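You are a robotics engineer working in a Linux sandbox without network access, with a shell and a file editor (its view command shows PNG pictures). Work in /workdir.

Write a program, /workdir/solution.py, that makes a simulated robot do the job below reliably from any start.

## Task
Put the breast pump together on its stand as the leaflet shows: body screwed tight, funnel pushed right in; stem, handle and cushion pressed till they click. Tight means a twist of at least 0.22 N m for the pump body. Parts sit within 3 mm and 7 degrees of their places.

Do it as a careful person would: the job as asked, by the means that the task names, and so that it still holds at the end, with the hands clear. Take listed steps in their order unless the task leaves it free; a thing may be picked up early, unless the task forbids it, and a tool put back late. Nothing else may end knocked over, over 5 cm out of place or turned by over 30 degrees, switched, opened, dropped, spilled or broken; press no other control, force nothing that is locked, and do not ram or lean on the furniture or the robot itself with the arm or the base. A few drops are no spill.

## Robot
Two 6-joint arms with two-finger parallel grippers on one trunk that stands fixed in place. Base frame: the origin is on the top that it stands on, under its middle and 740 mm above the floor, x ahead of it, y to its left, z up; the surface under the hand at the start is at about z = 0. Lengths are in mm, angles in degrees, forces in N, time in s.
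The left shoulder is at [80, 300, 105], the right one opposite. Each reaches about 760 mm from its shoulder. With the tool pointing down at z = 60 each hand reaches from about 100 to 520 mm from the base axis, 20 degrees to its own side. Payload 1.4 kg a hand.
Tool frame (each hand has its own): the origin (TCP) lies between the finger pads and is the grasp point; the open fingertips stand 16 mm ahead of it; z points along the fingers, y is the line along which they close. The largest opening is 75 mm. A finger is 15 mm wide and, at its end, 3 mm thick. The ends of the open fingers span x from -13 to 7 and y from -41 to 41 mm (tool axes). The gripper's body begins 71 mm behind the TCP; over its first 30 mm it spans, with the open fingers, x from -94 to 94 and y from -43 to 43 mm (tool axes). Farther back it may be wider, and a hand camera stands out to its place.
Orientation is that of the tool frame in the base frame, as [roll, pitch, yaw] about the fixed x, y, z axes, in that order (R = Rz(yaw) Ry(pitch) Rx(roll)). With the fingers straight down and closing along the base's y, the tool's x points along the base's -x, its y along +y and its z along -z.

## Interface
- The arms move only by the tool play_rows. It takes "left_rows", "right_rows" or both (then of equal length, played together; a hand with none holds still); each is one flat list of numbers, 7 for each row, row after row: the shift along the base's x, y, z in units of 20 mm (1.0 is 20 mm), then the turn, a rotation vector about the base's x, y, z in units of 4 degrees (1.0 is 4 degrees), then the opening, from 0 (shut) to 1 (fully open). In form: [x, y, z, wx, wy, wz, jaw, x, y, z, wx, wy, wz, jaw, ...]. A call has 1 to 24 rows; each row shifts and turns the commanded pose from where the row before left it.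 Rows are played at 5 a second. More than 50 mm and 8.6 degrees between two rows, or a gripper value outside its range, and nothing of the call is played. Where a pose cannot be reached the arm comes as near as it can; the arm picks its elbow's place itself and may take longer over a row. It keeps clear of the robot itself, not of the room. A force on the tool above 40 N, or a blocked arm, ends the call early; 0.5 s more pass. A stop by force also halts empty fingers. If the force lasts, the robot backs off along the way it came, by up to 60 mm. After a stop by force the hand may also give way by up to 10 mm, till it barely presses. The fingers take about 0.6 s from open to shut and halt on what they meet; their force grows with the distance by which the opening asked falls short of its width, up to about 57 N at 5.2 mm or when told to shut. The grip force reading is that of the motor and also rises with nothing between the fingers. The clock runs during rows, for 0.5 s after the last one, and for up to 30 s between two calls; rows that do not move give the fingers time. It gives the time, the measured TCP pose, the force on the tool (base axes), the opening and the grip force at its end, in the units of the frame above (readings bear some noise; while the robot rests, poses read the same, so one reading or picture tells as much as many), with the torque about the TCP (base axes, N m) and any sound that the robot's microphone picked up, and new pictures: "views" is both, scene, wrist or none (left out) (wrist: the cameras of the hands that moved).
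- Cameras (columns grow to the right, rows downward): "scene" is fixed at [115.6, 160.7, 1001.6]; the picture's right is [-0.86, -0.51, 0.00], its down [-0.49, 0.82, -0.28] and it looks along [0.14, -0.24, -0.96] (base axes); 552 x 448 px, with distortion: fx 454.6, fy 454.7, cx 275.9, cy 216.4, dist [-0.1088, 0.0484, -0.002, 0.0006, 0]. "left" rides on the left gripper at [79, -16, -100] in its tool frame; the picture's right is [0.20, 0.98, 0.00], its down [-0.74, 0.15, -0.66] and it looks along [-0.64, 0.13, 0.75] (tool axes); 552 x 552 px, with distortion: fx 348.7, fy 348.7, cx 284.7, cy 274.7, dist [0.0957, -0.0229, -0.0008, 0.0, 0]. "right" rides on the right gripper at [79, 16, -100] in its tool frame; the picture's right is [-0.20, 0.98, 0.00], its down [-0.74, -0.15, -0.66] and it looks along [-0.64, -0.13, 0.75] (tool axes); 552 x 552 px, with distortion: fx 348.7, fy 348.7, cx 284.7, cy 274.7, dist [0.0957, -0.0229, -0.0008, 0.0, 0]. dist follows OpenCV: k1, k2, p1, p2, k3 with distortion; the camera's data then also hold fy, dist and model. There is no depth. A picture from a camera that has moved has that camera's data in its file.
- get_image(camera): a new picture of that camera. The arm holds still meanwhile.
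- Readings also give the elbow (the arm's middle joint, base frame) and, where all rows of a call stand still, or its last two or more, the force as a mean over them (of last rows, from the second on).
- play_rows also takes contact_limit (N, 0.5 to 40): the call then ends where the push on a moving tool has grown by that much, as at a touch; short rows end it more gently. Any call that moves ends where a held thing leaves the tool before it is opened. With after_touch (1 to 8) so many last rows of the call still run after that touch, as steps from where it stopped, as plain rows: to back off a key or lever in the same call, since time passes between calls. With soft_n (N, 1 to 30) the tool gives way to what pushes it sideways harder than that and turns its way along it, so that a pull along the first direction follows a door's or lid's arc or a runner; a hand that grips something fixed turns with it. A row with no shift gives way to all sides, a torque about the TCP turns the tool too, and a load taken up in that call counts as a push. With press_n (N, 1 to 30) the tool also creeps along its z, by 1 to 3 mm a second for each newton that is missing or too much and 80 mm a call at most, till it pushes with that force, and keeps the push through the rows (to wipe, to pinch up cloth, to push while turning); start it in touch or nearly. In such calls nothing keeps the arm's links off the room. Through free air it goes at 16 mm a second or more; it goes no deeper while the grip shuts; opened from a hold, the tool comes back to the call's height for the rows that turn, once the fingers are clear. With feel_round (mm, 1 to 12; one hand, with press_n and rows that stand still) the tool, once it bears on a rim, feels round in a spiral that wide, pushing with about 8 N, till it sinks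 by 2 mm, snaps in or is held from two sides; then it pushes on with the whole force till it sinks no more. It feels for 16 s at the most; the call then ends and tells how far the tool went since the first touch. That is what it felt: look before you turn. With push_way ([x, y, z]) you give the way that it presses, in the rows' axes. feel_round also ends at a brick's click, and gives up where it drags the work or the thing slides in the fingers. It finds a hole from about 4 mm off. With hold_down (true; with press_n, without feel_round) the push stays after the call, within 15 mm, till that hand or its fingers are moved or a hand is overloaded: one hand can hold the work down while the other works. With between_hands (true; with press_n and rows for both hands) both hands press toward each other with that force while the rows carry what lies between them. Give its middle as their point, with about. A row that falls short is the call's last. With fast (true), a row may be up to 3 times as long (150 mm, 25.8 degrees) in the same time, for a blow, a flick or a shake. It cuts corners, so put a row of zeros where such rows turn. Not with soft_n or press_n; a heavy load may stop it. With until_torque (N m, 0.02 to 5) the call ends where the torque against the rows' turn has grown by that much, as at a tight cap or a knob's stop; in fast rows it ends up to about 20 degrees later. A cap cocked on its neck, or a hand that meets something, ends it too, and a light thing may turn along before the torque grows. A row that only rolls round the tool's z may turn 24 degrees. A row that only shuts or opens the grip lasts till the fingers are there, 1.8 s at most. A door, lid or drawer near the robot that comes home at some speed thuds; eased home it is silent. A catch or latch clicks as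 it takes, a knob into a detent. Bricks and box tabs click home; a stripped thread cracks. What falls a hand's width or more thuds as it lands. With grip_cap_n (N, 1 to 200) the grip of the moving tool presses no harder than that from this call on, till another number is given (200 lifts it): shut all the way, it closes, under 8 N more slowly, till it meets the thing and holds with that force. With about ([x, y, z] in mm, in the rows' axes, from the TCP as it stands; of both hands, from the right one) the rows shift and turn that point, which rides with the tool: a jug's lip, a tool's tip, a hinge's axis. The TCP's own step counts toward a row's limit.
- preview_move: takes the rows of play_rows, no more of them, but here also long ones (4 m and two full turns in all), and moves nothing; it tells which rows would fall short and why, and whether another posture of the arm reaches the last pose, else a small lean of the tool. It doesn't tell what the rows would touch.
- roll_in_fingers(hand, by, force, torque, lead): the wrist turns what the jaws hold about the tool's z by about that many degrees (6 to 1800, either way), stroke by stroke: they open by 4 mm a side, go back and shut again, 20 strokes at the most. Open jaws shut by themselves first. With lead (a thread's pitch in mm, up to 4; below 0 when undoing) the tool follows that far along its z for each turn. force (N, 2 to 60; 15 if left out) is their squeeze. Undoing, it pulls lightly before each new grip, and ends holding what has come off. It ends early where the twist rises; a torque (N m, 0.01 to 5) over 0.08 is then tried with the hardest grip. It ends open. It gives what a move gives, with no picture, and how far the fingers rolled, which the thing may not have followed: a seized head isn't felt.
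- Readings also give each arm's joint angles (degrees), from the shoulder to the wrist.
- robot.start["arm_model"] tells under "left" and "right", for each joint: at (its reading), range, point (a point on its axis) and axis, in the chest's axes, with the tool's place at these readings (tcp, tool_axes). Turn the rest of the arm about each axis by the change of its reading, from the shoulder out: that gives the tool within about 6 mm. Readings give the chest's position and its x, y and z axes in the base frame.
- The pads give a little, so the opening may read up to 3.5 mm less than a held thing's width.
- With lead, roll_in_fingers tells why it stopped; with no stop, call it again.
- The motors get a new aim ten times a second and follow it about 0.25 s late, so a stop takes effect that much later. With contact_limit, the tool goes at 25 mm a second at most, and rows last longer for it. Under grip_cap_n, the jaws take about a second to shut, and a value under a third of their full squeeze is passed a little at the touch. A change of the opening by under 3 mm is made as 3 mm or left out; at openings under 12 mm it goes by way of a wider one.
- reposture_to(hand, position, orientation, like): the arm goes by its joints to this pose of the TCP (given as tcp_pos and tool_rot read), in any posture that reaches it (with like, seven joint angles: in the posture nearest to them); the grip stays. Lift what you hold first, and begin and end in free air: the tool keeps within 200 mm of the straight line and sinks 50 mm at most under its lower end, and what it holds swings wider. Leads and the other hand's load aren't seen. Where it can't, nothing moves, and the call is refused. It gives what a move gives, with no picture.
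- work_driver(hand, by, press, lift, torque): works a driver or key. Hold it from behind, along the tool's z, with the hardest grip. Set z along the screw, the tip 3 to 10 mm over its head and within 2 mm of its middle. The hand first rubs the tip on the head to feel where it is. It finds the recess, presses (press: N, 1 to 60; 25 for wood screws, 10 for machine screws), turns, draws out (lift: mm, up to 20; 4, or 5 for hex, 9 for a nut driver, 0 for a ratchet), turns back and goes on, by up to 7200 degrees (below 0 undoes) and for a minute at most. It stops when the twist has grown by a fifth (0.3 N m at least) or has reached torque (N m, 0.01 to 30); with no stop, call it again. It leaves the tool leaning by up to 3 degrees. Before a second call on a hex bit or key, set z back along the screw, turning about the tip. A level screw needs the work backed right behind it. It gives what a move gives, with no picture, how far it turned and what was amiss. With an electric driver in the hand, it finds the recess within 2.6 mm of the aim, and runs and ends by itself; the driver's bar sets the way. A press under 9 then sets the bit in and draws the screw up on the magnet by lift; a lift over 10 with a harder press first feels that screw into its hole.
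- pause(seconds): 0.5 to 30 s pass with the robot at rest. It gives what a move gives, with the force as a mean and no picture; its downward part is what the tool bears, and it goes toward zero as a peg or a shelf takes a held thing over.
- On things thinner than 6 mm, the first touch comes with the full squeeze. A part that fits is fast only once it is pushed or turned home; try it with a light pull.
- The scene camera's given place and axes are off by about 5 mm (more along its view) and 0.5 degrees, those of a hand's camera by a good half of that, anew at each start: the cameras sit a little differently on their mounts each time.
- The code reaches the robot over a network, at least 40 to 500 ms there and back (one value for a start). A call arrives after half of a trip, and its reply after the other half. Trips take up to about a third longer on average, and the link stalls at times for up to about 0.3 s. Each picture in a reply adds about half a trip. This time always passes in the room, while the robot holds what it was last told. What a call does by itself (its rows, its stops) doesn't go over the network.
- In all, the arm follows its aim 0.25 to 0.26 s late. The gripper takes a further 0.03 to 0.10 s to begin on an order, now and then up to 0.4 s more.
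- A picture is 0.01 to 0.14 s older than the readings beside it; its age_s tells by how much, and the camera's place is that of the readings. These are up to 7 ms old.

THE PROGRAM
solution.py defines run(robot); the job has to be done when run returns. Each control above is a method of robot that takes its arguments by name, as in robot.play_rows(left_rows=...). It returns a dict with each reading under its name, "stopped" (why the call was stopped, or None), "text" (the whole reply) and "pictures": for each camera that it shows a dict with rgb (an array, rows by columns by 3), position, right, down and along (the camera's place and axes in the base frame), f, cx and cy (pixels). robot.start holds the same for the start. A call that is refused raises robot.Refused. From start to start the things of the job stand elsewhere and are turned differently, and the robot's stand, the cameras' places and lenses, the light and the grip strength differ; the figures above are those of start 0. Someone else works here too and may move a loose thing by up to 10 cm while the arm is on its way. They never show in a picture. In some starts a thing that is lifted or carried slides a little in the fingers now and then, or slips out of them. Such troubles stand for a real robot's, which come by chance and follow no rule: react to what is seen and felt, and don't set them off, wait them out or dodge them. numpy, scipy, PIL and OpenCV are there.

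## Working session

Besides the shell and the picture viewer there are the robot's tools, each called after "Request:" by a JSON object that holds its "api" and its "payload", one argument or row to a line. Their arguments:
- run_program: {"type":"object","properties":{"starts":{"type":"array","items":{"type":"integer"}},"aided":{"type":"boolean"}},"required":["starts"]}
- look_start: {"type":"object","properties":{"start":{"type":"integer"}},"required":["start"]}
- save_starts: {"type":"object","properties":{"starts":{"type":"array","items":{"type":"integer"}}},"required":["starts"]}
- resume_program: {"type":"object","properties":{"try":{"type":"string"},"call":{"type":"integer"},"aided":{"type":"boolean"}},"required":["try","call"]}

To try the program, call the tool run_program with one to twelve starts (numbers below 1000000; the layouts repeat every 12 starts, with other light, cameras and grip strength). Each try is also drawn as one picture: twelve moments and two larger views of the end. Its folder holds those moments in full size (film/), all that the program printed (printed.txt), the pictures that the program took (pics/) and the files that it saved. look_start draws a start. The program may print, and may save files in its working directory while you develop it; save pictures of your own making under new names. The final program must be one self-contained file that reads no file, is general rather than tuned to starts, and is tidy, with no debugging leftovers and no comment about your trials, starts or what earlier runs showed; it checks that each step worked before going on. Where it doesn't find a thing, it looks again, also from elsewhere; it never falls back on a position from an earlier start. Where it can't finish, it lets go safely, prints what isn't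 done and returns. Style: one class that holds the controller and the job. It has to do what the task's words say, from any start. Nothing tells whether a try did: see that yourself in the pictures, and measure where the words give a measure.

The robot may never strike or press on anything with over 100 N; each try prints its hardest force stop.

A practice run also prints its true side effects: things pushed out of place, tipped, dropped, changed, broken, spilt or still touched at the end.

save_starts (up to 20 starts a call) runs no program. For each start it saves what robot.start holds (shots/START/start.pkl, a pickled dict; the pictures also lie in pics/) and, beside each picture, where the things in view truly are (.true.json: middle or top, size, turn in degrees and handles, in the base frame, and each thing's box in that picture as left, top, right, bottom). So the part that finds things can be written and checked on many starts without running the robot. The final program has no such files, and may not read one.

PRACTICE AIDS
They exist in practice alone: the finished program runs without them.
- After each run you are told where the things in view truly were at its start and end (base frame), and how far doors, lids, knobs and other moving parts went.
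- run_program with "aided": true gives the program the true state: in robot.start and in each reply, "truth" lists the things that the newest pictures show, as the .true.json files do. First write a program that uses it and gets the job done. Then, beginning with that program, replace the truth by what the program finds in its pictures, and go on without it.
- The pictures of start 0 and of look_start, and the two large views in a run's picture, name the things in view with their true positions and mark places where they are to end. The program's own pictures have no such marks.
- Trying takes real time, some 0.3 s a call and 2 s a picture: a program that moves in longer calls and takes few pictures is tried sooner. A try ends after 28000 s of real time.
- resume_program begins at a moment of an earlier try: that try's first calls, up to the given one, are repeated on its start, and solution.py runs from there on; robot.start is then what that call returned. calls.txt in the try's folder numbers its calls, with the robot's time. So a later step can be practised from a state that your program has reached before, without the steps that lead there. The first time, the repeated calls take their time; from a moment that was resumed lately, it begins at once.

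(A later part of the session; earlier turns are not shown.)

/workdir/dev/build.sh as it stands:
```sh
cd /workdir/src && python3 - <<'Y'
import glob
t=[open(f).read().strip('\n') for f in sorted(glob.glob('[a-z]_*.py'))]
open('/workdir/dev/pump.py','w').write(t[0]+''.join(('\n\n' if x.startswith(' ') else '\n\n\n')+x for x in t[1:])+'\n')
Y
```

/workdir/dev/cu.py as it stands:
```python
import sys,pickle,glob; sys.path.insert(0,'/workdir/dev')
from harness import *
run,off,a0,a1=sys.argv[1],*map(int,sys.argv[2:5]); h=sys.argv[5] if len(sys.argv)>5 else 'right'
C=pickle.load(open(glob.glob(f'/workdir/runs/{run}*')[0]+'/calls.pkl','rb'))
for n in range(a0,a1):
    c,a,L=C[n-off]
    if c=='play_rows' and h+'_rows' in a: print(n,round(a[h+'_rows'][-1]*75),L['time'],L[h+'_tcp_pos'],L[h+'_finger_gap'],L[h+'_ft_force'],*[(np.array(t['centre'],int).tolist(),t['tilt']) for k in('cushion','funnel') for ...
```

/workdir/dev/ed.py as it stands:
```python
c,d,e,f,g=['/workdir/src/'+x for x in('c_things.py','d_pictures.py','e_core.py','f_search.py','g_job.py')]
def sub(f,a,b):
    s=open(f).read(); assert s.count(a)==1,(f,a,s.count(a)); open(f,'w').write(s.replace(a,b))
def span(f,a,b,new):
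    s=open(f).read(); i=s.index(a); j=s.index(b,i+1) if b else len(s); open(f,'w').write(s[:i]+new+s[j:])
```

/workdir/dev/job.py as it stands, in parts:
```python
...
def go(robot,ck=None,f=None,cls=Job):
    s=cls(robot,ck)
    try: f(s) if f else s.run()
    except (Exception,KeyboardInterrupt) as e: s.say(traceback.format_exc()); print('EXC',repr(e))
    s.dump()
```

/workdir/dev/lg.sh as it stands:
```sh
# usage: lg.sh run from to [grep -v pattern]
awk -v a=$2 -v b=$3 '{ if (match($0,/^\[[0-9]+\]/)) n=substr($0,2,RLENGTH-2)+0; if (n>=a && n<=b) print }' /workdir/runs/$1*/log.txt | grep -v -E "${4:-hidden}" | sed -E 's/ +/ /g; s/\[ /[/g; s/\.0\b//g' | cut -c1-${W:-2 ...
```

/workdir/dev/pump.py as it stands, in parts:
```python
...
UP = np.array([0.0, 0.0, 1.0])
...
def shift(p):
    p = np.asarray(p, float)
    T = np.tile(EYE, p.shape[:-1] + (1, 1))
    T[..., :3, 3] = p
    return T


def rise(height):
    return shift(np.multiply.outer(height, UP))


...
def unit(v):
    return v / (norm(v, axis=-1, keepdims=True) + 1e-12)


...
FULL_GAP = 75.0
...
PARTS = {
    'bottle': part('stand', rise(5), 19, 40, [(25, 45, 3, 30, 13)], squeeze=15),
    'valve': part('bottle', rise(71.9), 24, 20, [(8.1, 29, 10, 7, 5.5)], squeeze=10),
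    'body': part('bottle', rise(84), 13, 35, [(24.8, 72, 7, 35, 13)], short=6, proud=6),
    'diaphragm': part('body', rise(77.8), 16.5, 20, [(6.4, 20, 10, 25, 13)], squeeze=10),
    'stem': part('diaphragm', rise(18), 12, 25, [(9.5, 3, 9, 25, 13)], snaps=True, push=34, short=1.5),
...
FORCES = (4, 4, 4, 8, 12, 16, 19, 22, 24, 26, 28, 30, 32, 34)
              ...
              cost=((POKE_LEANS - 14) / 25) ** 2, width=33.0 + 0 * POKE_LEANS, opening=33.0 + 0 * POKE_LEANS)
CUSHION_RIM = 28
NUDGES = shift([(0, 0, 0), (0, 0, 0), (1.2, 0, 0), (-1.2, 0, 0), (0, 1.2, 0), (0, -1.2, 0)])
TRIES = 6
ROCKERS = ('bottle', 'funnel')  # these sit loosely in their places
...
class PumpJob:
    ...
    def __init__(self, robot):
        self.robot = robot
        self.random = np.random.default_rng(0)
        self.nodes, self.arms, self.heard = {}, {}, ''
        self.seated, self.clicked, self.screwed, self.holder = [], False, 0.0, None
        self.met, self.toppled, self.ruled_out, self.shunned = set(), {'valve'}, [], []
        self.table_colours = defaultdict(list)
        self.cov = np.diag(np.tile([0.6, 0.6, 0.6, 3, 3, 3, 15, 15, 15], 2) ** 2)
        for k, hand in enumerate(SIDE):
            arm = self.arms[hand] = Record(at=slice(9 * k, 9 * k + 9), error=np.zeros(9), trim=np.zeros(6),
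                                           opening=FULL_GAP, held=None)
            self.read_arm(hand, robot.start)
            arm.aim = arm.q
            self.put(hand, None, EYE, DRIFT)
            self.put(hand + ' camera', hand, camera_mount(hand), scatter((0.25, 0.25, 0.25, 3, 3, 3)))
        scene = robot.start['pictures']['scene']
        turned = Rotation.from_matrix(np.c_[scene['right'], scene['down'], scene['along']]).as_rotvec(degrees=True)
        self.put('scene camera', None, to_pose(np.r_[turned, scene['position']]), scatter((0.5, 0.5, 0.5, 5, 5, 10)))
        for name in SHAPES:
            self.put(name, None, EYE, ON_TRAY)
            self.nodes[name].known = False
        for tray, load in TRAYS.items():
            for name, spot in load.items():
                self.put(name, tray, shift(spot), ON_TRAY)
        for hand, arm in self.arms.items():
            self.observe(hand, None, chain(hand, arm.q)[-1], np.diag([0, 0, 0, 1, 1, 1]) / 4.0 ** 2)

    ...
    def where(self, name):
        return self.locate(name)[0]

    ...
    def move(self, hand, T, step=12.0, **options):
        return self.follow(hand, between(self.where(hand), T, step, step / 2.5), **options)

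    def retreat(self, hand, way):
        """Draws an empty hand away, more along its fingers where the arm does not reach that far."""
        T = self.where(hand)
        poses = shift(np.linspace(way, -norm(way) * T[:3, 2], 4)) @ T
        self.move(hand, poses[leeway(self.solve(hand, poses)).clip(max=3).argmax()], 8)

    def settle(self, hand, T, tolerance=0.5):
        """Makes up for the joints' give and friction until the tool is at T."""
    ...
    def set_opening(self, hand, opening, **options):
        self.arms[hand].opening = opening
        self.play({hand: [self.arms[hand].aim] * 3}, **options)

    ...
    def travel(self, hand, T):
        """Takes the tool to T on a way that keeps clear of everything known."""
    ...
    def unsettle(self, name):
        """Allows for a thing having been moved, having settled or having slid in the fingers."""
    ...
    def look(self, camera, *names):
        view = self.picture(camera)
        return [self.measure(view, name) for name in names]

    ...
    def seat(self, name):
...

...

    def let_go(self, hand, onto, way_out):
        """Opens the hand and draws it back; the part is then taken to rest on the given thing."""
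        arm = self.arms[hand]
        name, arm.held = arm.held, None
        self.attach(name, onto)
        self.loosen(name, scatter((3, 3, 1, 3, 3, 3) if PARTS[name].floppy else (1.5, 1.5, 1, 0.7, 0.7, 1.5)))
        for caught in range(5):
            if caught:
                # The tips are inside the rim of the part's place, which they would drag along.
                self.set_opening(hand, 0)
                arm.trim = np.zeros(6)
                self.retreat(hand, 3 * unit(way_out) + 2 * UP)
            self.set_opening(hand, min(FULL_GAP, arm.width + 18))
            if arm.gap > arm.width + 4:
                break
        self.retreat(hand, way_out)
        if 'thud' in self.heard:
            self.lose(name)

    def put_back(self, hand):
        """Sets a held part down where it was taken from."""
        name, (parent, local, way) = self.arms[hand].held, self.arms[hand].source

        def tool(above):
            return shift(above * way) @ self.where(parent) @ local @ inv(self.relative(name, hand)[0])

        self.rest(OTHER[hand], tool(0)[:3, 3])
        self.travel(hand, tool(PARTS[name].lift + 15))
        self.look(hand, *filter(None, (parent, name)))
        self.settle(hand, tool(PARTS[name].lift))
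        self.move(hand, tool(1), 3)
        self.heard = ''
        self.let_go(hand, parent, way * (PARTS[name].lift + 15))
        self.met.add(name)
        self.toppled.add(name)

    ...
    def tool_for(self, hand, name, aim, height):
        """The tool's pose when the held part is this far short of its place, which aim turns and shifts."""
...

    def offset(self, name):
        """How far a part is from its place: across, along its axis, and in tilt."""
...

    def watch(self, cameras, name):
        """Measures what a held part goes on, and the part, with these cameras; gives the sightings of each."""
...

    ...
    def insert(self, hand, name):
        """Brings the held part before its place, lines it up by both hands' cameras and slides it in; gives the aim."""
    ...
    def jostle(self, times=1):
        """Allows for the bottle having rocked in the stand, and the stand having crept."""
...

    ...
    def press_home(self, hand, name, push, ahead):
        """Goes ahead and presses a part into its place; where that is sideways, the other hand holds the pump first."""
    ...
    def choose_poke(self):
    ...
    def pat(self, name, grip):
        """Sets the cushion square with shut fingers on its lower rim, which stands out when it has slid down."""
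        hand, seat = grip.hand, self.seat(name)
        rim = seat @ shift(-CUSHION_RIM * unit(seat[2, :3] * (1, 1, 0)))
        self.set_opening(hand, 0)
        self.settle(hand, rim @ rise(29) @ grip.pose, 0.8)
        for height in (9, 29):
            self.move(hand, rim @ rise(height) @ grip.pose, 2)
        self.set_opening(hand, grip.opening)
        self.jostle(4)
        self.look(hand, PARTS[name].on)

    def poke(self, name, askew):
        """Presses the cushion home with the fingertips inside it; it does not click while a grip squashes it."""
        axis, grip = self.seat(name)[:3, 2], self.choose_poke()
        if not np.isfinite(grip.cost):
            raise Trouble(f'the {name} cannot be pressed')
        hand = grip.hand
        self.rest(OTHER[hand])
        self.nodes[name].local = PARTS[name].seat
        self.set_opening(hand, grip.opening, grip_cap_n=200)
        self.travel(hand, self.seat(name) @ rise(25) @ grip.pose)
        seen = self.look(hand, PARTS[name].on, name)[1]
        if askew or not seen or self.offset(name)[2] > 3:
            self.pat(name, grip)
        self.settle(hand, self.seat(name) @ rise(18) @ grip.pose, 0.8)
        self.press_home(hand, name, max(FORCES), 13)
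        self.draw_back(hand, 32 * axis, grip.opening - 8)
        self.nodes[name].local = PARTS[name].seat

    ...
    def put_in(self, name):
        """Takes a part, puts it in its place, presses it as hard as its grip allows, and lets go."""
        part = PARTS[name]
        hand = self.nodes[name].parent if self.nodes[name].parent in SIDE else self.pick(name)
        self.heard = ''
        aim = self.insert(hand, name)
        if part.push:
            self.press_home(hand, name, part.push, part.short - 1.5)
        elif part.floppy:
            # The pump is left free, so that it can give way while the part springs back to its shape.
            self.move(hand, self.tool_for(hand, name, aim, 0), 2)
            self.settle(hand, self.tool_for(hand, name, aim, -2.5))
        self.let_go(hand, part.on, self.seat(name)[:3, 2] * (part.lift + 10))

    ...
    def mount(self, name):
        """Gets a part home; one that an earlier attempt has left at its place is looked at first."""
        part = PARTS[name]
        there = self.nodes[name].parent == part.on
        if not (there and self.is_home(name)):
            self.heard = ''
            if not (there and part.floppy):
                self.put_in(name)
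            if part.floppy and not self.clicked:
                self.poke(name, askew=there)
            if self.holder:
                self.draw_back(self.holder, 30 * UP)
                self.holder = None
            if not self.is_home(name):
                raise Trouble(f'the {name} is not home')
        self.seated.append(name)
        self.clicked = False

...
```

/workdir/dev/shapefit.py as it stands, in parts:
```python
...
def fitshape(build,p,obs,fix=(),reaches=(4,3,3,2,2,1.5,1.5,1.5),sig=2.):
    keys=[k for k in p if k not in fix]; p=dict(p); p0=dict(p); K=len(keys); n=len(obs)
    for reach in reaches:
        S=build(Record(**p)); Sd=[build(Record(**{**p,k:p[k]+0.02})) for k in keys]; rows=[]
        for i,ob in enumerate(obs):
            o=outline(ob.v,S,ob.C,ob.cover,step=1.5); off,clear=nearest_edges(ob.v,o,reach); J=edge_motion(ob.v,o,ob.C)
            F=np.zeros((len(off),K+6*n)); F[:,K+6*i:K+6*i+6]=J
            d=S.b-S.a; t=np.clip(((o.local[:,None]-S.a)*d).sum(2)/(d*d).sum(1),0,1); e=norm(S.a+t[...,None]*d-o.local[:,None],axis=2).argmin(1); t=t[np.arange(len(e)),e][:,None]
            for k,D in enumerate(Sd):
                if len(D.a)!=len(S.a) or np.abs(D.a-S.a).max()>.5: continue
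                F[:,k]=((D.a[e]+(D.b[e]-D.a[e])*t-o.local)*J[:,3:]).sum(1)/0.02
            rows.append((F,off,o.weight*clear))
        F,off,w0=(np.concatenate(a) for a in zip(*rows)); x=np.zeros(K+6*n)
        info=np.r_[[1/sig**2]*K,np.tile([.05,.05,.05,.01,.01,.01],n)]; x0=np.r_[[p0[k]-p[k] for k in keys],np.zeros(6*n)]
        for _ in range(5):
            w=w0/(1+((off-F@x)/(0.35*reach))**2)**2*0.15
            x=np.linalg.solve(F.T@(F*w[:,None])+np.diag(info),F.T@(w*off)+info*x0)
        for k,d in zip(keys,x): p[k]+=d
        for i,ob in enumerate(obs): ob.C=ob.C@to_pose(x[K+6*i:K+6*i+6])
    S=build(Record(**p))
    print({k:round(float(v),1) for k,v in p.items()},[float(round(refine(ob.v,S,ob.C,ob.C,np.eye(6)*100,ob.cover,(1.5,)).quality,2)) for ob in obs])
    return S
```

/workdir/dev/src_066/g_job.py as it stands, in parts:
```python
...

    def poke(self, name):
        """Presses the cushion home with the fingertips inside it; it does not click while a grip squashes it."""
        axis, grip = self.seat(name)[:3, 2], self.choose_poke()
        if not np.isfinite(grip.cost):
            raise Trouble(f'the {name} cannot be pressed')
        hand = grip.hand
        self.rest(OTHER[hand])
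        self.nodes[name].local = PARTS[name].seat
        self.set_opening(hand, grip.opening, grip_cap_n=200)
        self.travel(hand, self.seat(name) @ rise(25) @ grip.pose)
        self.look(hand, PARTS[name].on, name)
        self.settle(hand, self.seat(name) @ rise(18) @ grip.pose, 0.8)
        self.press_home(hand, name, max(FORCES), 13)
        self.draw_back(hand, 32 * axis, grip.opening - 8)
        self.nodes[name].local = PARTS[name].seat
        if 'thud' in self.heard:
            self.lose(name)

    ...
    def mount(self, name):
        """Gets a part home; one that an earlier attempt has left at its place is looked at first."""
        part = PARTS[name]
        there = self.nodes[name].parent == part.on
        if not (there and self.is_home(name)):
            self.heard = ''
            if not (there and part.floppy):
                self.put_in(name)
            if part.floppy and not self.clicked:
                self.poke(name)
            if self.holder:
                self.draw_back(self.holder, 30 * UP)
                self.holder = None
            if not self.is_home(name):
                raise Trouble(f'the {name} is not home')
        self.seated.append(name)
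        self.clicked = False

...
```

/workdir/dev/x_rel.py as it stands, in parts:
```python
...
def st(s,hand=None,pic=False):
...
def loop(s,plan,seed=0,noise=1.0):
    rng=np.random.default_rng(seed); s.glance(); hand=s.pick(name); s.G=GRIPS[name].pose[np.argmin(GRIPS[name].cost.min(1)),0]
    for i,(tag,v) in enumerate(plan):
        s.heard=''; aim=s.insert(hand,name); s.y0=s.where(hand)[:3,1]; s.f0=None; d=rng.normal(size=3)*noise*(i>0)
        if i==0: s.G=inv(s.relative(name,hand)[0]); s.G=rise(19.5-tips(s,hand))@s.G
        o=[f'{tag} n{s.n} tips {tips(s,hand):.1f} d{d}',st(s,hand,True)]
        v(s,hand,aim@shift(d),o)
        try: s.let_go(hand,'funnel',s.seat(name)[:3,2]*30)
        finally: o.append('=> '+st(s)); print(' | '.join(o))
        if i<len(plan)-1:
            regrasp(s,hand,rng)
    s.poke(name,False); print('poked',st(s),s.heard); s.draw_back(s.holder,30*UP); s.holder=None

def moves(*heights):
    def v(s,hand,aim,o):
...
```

```bash
cd /workdir && W=200 sh dev/lg.sh 080_start213 688 760 | cut -c1-200 | tail -32; python3 dev/cu.py 080_start213 447 688 728 2>&1 | cut -c1-200
```

```text
[689] right body q0.64 s0.34 sur1 [0.4 -0. -0.1 1. 0.4 -0.1] d224 r0.9 e[2.5 -1.9 -0.2] t0
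[689] right funnel q0.51 s0.42 sur0 [0.1 0.1 -0. 0.3 -0.3 0.8] d166 r-1 e[2.4 -1. 0.1] t58
[689] right cushion q0.60 s0.90 sur2 [-0.4 0.8 0.6 -0.3 -0.1 -0. ] d141 r0 e[2.8 -0.9 -0.3] t57
[690] left body q0.65 s0.46 sur0 [0.1 0.3 -0.3 0.1 -0.1 -0.1] d275 r0.2 e[2.4 -1.8 -0.2] t0
[690] left funnel q0.58 s0.66 sur1 [-0.3 0.4 -0.1 -0.5 -0.1 0.2] d263 r-0.3 e[2.5 -1.1 0.1] t58
[690] left cushion q0.53 s0.59 sur5 [0.1 -1.2 0. -0.1 -0. -0.8] d260 r-0.4 e[2.8 -0.9 -0.3] t57
[690] in cushion 6 [1.3 5.8 0.3] F [-0.6 0.2 -0.7] gap 39.9
[701] right funnel q0.58 s0.32 sur5 [-0.6 0.3 -0. 1.4 -0. 0.5] d173 r-0.5 e[1.4 -0.2 0.1] t58
[701] right cushion q0.55 s0.91 sur3 [2.6 3.7 0. 0.2 -0.8 3.1] d154 r-3.6 e[1.8 0.6 0.9] t58
[706] ! play_rows None ['heard: thud']
[711] GRASP handle left cost 1.2 lean 56 
[713] left handle q0.63 s0.55 sur1 [-0.5 0.5 0.7 1.7 0.8 0.4] d135 r-1.9 e[3. -1.5 -0.4] t0
[717] left handle q0.64 s0.66 sur1 [0.3 0.2 0.3 0.8 0. 0.1] d126 r-0.8 e[2.9 -0.2 -0.5] t0
[721] gap 49.4
[723] F4 [-0.7 -0.3 -1. ] off [0.8 -0.6 0.8] gap 33.1 | H [-1. 0.2 -0.2] [-1.6 -0.8 -0.2]
688 0 964.9 [261.4, -131.6, 187.8] 39.9 [-0.6, 0.2, -0.7] ([270, -113, 184], 57) ([286, -88, 164], 58) 
692 0 967.6 [265.8, -131.1, 183.5] 39.9 [-0.4, -1.0, 0.4] ([275, -113, 180], 57) ([286, -88, 164], 58) 
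693 0 968.8 [266.7, -130.0, 182.5] 39.9 [1.2, 0.0, 1.4] ([276, -112, 179], 57) ([286, -88, 164], 57) 
694 53 971.1 [266.7, -129.7, 182.7] 50.9 [-1.1, 0.4, -0.5] ([275, -113, 179], 58) ([286, -89, 164], 58) 
695 63 972.3 [266.5, -129.4, 182.7] 62.3 [-0.6, -0.7, 0.7] ([274, -111, 179], 57) ([287, -89, 164], 58) 
696 75 974.0 [266.1, -129.2, 182.7] 74.9 [1.1, -1.4, 0.3] ([273, -110, 179], 58) ([287, -89, 164], 58) 
697 75 975.5 [253.0, -149.1, 198.6] 74.9 [0.0, 1.6, -1.5] ([273, -110, 179], 58) ([287, -89, 164], 58) 
699 33 982.2 [252.6, -149.5, 199.9] 32.7 [0.5, 1.0, 0.6] ([273, -110, 179], 58) ([287, -89, 164], 58) 
700 33 983.6 [255.6, -138.4, 196.0] 32.7 [1.2, -0.4, 1.8] ([273, -110, 179], 58) ([287, -89, 164], 58) 
702 0 985.6 [256.5, -138.6, 195.2] 0.0 [-1.2, 0.5, -0.5] ([273, -110, 179], 58) ([287, -89, 164], 58) 
703 0 986.6 [246.2, -154.0, 175.5] 0.0 [0.8, 0.2, 2.2] ([273, -110, 179], 58) ([287, -89, 164], 58) 
704 0 987.7 [246.8, -154.0, 172.7] 0.0 [-0.5, 1.1, -0.3] ([273, -110, 179], 58) ([287, -89, 164], 58) 
705 0 990.5 [254.2, -140.7, 160.8] 0.0 [-1.1, -2.4, 0.4] ([262, -124, 190], 108) ([290, -83, 167], 56) 
706 0 993.5 [246.4, -153.1, 171.4] 0.0 [0.3, 1.8, -1.1] ([271, -38, 38], 102) ([286, -88, 164], 58) thud
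707 33 995.0 [245.9, -153.1, 171.8] 33.1 [0.7, -0.8, -0.9] ([357, 5, 19], 47) ([286, -88, 164], 58) 
709 33 996.2 [261.3, -134.5, 188.7] 33.1 [-0.6, 0.2, -2.0] ([361, 5, 18], 48) ([286, -88, 164], 58) 
710 33 997.2 [261.5, -135.4, 189.6] 33.1 [-0.9, 0.8, -1.0] ([362, 5, 18], 48) ([286, -88, 164], 58) 
711 33 998.2 [260.6, -134.8, 191.4] 33.1 [-0.7, 0.0, 0.5] ([362, 5, 18], 48) ([286, -88, 164], 58) 
722 33 1014.0 [266.1, -126.9, 184.9] 33.1 [-0.2, -1.0, 1.1] ([362, 5, 18], 48) ([286, -88, 164], 58) 
723 33 1015.2 [266.9, -127.5, 185.7] 33.1 [-0.7, -0.3, -1.0] ([362, 5, 18], 48) ([286, -88, 164], 58) 
724 33 1016.8 [266.1, -127.9, 185.4] 33.1 [-0.3, 0.0, 1.2] ([362, 5, 18], 48) ([286, -88, 164], 58) 
725 25 1018.4 [266.1, -127.9, 185.5] 25.1 [-0.6, 0.2, -0.3] ([362, 5, 18], 48) ([286, -88, 164], 58) 
726 25 1020.0 [250.7, -149.8, 204.3] 25.1 [0.1, 1.5, -0.1] ([362, 5, 18], 48) ([286, -88, 164], 58) 
```

```bash
cd /workdir && python3 - <<'E'
import sys; sys.path.insert(0,'dev')
from ed import *
sub(g,'''    def let_go(self, hand, onto, way_out):''','''    def open_up(self, hand, name):
        """Opens the fingers and tells whether they came free; step by step round a part that would spring out."""
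        arm = self.arms[hand]
        steps = np.arange(arm.gap + 3.5, arm.width + 4, 3.5) if PARTS[name].floppy else ()
        for opening in (*steps, min(FULL_GAP, arm.width + 18)):
            self.set_opening(hand, opening)
            if arm.gap < min(opening - 5, arm.width + 4):
                return False
        return True

    def let_go(self, hand, onto, way_out):''')
span(g,'''        for caught in range(5):''','''        self.retreat(hand, way_out)
        if 'thud' ''','''        for _ in range(5):
            if self.open_up(hand, name):
                break
            # The tips are inside the rim of the part's place, which they would drag along.
            self.set_opening(hand, 0)
            arm.trim = np.zeros(6)
            self.retreat(hand, 3 * unit(way_out) + 2 * UP)
        else:
            self.set_opening(hand, FULL_GAP)
''')
sub(g,'''            self.move(hand, self.tool_for(hand, name, aim, 0), 2)
            self.settle(hand, self.tool_for(hand, name, aim, -2.5))
''','''            for height in (0, -2):
                self.move(hand, self.tool_for(hand, name, aim, height), 2)
''')
span(g,'''        rim = seat @ shift(-CUSHION_RIM''','''        self.set_opening(hand, grip.opening)
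        self.jostle(4)''','''        down = -unit(seat[2, :3] * (1, 1, 0))
        before, on = (seat @ shift(radius * down + height * UP) @ grip.pose for radius, height in PAT)
        self.set_opening(hand, 0)
        self.settle(hand, before, 0.8)
        self.move(hand, on, 2)
        self.move(hand, shift(15 * seat[:3, 2]) @ on, 3)
''')
sub(g,'def poke(self, name, askew):','def poke(self, name):')
sub(g,'''        seen = self.look(hand, PARTS[name].on, name)[1]
        if askew or not seen or self.offset(name)[2] > 3:
            self.pat(name, grip)
''','''        self.look(hand, PARTS[name].on, name)
        if self.askew:
            self.pat(name, grip)
''')
sub(g,'''        self.press_home(hand, name, max(FORCES), 13)
''','''        self.press_home(hand, name, max(FORCES), 13)
        self.askew = not self.clicked
''')
sub(g,'self.poke(name, askew=there)','self.poke(name)')
sub(g,'''        self.heard = ''
        aim = self.insert(hand, name)''','''        self.heard, self.askew = '', False
        aim = self.insert(hand, name)''')
sub(e,"self.seated, self.clicked, self.screwed, self.holder = [], False, 0.0, None","self.seated, self.clicked, self.askew, self.screwed, self.holder = [], False, False, 0.0, None")
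sub(c,'CUSHION_RIM = 28\n','PAT = ((39, 28), (24, 13))  # the pat goes in and up: how far below the axis and short of a poke it begins and ends\n')
sub(c,'TRIES = 6','TRIES = 8')
E
sed -n '/def open_up/,/def put_back/p;/def pat/,/# ----/p' src/g_job.py; sh dev/build.sh; awk 'length>120' dev/pump.py; grep -n "def go" -A42 dev/job.py | head -80
```

```text
    def open_up(self, hand, name):
        """Opens the fingers and tells whether they came free; step by step round a part that would spring out."""
        arm = self.arms[hand]
        steps = np.arange(arm.gap + 3.5, arm.width + 4, 3.5) if PARTS[name].floppy else ()
        for opening in (*steps, min(FULL_GAP, arm.width + 18)):
            self.set_opening(hand, opening)
            if arm.gap < min(opening - 5, arm.width + 4):
                return False
        return True

    def let_go(self, hand, onto, way_out):
        """Opens the hand and draws it back; the part is then taken to rest on the given thing."""
        arm = self.arms[hand]
        name, arm.held = arm.held, None
        self.attach(name, onto)
        self.loosen(name, scatter((3, 3, 1, 3, 3, 3) if PARTS[name].floppy else (1.5, 1.5, 1, 0.7, 0.7, 1.5)))
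        for _ in range(5):
            if self.open_up(hand, name):
                break
            # The tips are inside the rim of the part's place, which they would drag along.
            self.set_opening(hand, 0)
            arm.trim = np.zeros(6)
            self.retreat(hand, 3 * unit(way_out) + 2 * UP)
        else:
            self.set_opening(hand, FULL_GAP)
        self.retreat(hand, way_out)
        if 'thud' in self.heard:
            self.lose(name)

    def put_back(self, hand):
    def pat(self, name, grip):
        """Sets the cushion square with shut fingers on its lower rim, which stands out when it has slid down."""
        hand, seat = grip.hand, self.seat(name)
        down = -unit(seat[2, :3] * (1, 1, 0))
        before, on = (seat @ shift(radius * down + height * UP) @ grip.pose for radius, height in PAT)
        self.set_opening(hand, 0)
        self.settle(hand, before, 0.8)
        self.move(hand, on, 2)
        self.move(hand, shift(15 * seat[:3, 2]) @ on, 3)
        self.set_opening(hand, grip.opening)
        self.jostle(4)
        self.look(hand, PARTS[name].on)

    def poke(self, name):
        """Presses the cushion home with the fingertips inside it; it does not click while a grip squashes it."""
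        axis, grip = self.seat(name)[:3, 2], self.choose_poke()
        if not np.isfinite(grip.cost):
            raise Trouble(f'the {name} cannot be pressed')
        hand = grip.hand
        self.rest(OTHER[hand])
        self.nodes[name].local = PARTS[name].seat
        self.set_opening(hand, grip.opening, grip_cap_n=200)
        self.travel(hand, self.seat(name) @ rise(25) @ grip.pose)
        self.look(hand, PARTS[name].on, name)
        if self.askew:
            self.pat(name, grip)
        self.settle(hand, self.seat(name) @ rise(18) @ grip.pose, 0.8)
        self.press_home(hand, name, max(FORCES), 13)
        self.askew = not self.clicked
        self.draw_back(hand, 32 * axis, grip.opening - 8)
        self.nodes[name].local = PARTS[name].seat

    # ------------------------------------------------------------ screwing
53:def go(robot,ck=None,f=None,cls=Job):
54-    s=cls(robot,ck)
55-    try: f(s) if f else s.run()
56-    except (Exception,KeyboardInterrupt) as e: s.say(traceback.format_exc()); print('EXC',repr(e))
57-    s.dump()
```

```bash
cd /workdir && python3 - <<'E'
p='dev/x_rel.py'; t=open(p).read()
t=t.replace("        if i<len(plan)-1:\n","""        if 'P' in tag:
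            g=s.choose_poke(); s.nodes[name].local=PARTS[name].seat; s.set_opening(hand,g.opening,grip_cap_n=200); s.travel(hand,s.seat(name)@rise(25)@g.pose)
            s.look(hand,'funnel',name); n=s.n; s.pat(name,g); print('   pat',n,st(s)); s.move(hand,rise(0)@s.seat(name)@rise(30)@g.pose)
            s.set_opening(hand,75); s.travel(hand,s.Tfree)
        if i<len(plan)-1:
""")
t=t.replace("        finally: o.append('=> '+st(s)); print(' | '.join(o))\n","        finally: o.append('=> '+st(s)); print(' | '.join(o))\n        s.Tfree=s.where(hand)\n")
t=t.replace("s.poke(name,False)","s.askew=False; s.poke(name)")
t+='''
def spoil(s,hand,aim,o):
    s.set_opening(hand,55); s.move(hand,s.tool_for(hand,name,aim,0),2); o.append(st(s,hand))
'''
open(p,'w').write(t)
E
cat > solution.py <<'X'
import sys; sys.path.insert(0,'/workdir/dev')
from x_rel import *
def f(s): loop(s,[('realP',moves(0,-2)),('spoilP',spoil),('short2',moves(2)),('spoilP',spoil),('realP',moves(0,-2)),('deep',moves(0,-4)),('real',moves(0,-2))],seed=3,noise=0.7)
def run(robot): go(robot, ck='/workdir/runs/077_start213/ck447.pkl', f=f)
X
```

```text
(no output)
```

Request:
{"api": "resume_program", "payload": {
  "try": "077_start213",
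  "call": 447,
  "aided": true
}}

```text
start 213: the program ran to its end; ended at 1126 s after 355 calls; force stops 0; side effects: none; picture: runs/081_start213/film.png
truly, at the start (base frame, mm): pump stand middle [313.0, -48.0, 12.0], turned 99.0 degrees; milk collecting bottle middle [351.0, 212.0, 52.0], turned -93.0 degrees; duckbill valve middle [239.0, 199.0, 23.0], turned -120.0 degrees; pump funnel middle [313.0, -217.0, 39.0], turned -91.0 degrees; pump body middle [346.0, 318.0, 51.0], turned -93.0 degrees; pull stem middle [235.0, -273.0, 21.0], turned -91.0 degrees; pump handle middle [375.0, -290.0, 56.0], turned -91.0 degrees; funnel cushion middle [299.0, -319.0, 19.0], turned -91.0 degrees; grey drying tray middle [299.0, 275.0, 16.0], turned -93.0 degrees; blue drying tray middle [307.0, -269.0, 53.0], turned -91.0 degrees; folded blue t-shirt middle [544.0, 394.0, 30.0], turned 91.0 degrees; folded grey t-shirt middle [548.0, 401.0, 10.0], turned 89.0 degrees; yellow whale t-shirt middle [554.0, -397.0, 33.0], its own corners (two of the hem, then the upper outer ends) [[642.0, -362.0, 13.0], [560.0, -357.0, 2.0], [477.0, -329.0, 4.0], [589.0, -489.0, 1.0]], the middle of its top edge [473.0, -435.0, 6.0], 21% lying open; breast pump leaflet middle [579.0, -39.0, 133.0], turned -93.0 degrees
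truly, at the end (base frame, mm): pump stand middle [315.0, -39.0, 12.0], turned 102.0 degrees; milk collecting bottle middle [316.0, -38.0, 53.0], turned -174.0 degrees; pump funnel middle [295.0, -86.0, 164.0], turned -86.0 degrees; pump body middle [312.0, -48.0, 136.0], turned 66.0 degrees; pull stem middle [315.0, -38.0, 202.0], turned -50.0 degrees; pump handle middle [325.0, -18.0, 145.0], turned 66.0 degrees; funnel cushion middle [285.0, -109.0, 180.0], turned -67.0 degrees; blue drying tray middle [309.0, -269.0, 53.0], turned -91.0 degrees; breast pump leaflet middle [579.0, -39.0, 133.0], turned -93.0 degrees; grey drying tray middle [299.0, 275.0, 16.0], turned -93.0 degrees; yellow whale t-shirt middle [554.0, -397.0, 33.0], its own corners (two of the hem, then the upper outer ends) [[642.0, -362.0, 13.0], [560.0, -357.0, 2.0], [477.0, -329.0, 4.0], [589.0, -489.0, 1.0]], the middle of its top edge [473.0, -435.0, 6.0], 21% lying open
realP n477 tips 24.4 d[ 0. -0.  0.] | c37,2,1 t55/57 p0,0,0 F-1 g41 | c31,0,-0 t56/56 p-2,-4,1 F5 g41 | => c31,1,1 t58/58 p0,0,0
   pat 491 c31,2,0 t58/58 p-0,-0,1
spoilP n529 tips 21.6 d[-0.3 -0.2 -1.4] | c37,2,-0 t55/58 p0,0,0 F1 g40 | c32,3,-1 t54/57 p-1,-2,-0 F-1 g55 | => c32,3,-1 t54/58 p0,0,0
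   pat 539 c30,0,0 t58/58 p1,1,-0
short2 n578 tips 21.3 d[-0.6  2.3  0.2] | c36,-1,-0 t56/58 p0,0,0 F1 g41 | c33,-1,0 t56/56 p-0,-0,1 F0 g41 | => c30,1,-0 t58/58 p0,0,0
spoilP n617 tips 24.2 d[-0.2 -0.5 -0.7] | c36,3,-1 t56/58 p0,0,0 F0 g41 | c32,3,0 t53/57 p-1,-2,-0 F-1 g55 | => c33,5,-1 t54/58 p0,0,0
   pat 627 c30,1,-1 t58/58 p0,0,1
realP n665 tips 23.2 d[ 0.3 -0.2  0.7] | c37,1,-0 t56/58 p0,0,0 F1 g41 | c30,1,-1 t58/57 p-1,-2,-1 F2 g41 | => c30,1,-1 t58/58 p-0,-0,-1
   pat 679 c30,1,-1 t58/58 p-0,-0,-1
deep n721 tips 21.0 d[0.  1.1 0.4] | c37,0,-0 t57/58 p0,0,0 F-0 g41 | c31,-0,-0 t57/56 p-3,-4,0 F3 g41 | => c31,1,4 t57/57 p-5,-5,5
real n764 tips 22.4 d[-0.1  0.4  1.4] | c37,-1,-0 t55/56 p0,0,0 F0 g43 | c31,-0,-1 t56/56 p-2,-2,1 F1 g43 | => c30,1,-1 t58/58 p0,0,0
poked c30,0,-0 t58/58 p-0,-0,1 snap
```

```bash
cd /workdir && python3 dev/cu.py 081_start213 447 721 738 2>&1 | cut -c1-200
```

```text
723 0 1021.0 [260.9, -125.6, 184.0] 41.0 [-1.4, -1.1, -0.5] ([270, -109, 181], 56) ([285, -88, 164], 57) 
724 0 1022.4 [263.7, -122.0, 185.1] 41.0 [0.3, -2.5, 3.2] ([272, -105, 183], 57) ([287, -84, 166], 56) 
725 44 1023.8 [264.1, -121.7, 184.8] 42.6 [-1.4, -0.3, -0.5] ([272, -105, 183], 56) ([287, -84, 166], 56) 
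726 48 1025.1 [263.4, -122.1, 184.0] 48.3 [0.1, 0.4, 0.8] ([268, -107, 181], 57) ([284, -86, 165], 57) 
727 52 1026.5 [264.1, -122.4, 184.2] 51.3 [-0.2, 0.5, 0.6] ([269, -107, 182], 56) ([284, -86, 165], 57) 
728 55 1028.4 [264.0, -122.5, 183.3] 54.7 [-0.7, -0.9, -1.5] ([265, -110, 182], 61) ([283, -86, 165], 57) 
729 58 1029.8 [267.7, -126.8, 183.6] 58.5 [-0.8, -2.4, 1.0] ([271, -112, 182], 63) ([286, -86, 164], 58) 
730 62 1031.2 [268.2, -126.5, 184.1] 61.6 [-0.8, -1.8, 1.5] ([271, -110, 183], 64) ([285, -84, 164], 57) 
731 75 1032.8 [268.1, -126.7, 183.8] 74.5 [0.8, -0.2, 3.2] ([267, -106, 184], 64) ([281, -80, 165], 57) 
732 75 1034.4 [254.5, -147.0, 199.3] 74.5 [-0.2, 0.8, -2.2] ([280, -109, 181], 57) ([292, -85, 165], 57) 
735 75 1037.5 [254.6, -147.1, 199.5] 74.5 [0.1, 0.9, -0.9] ([280, -109, 181], 57) ([291, -86, 164], 57) 
736 75 1039.5 [273.3, -136.2, 185.4] 74.5 [-2.5, 0.7, -2.8] ([280, -109, 181], 57) ([291, -86, 164], 57) 
737 75 1040.5 [273.5, -136.2, 187.1] 74.5 [0.0, 0.1, -0.6] ([280, -109, 181], 57) ([291, -86, 164], 57) 
```

```bash
cd /workdir && python3 - <<'E'
import sys; sys.path.insert(0,'dev')
from ed import *
sub(g,'''            for height in (0, -2):
                self.move(hand, self.tool_for(hand, name, aim, height), 2)
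''','''            self.move(hand, self.tool_for(hand, name, aim, 0), 2)
''')
sub(g,'''        self.look(hand, PARTS[name].on, name)
        if self.askew:''','''        self.unsettle('body')
        self.jostle()
        self.watch([hand], name)
        if self.askew:''')
E
sh dev/build.sh; awk 'length>120' dev/pump.py; timeout 500 python3 dev/fake.py 0 2>&1 | tail -3; rm -rf dev/src_082; cp -r src dev/src_082; cp dev/pump.py dev/pump_082.py; cp dev/pump.py solution.py
```

```text
0 calls 424 pics 101 rows 1912 cpu 17 ['straighten']
```

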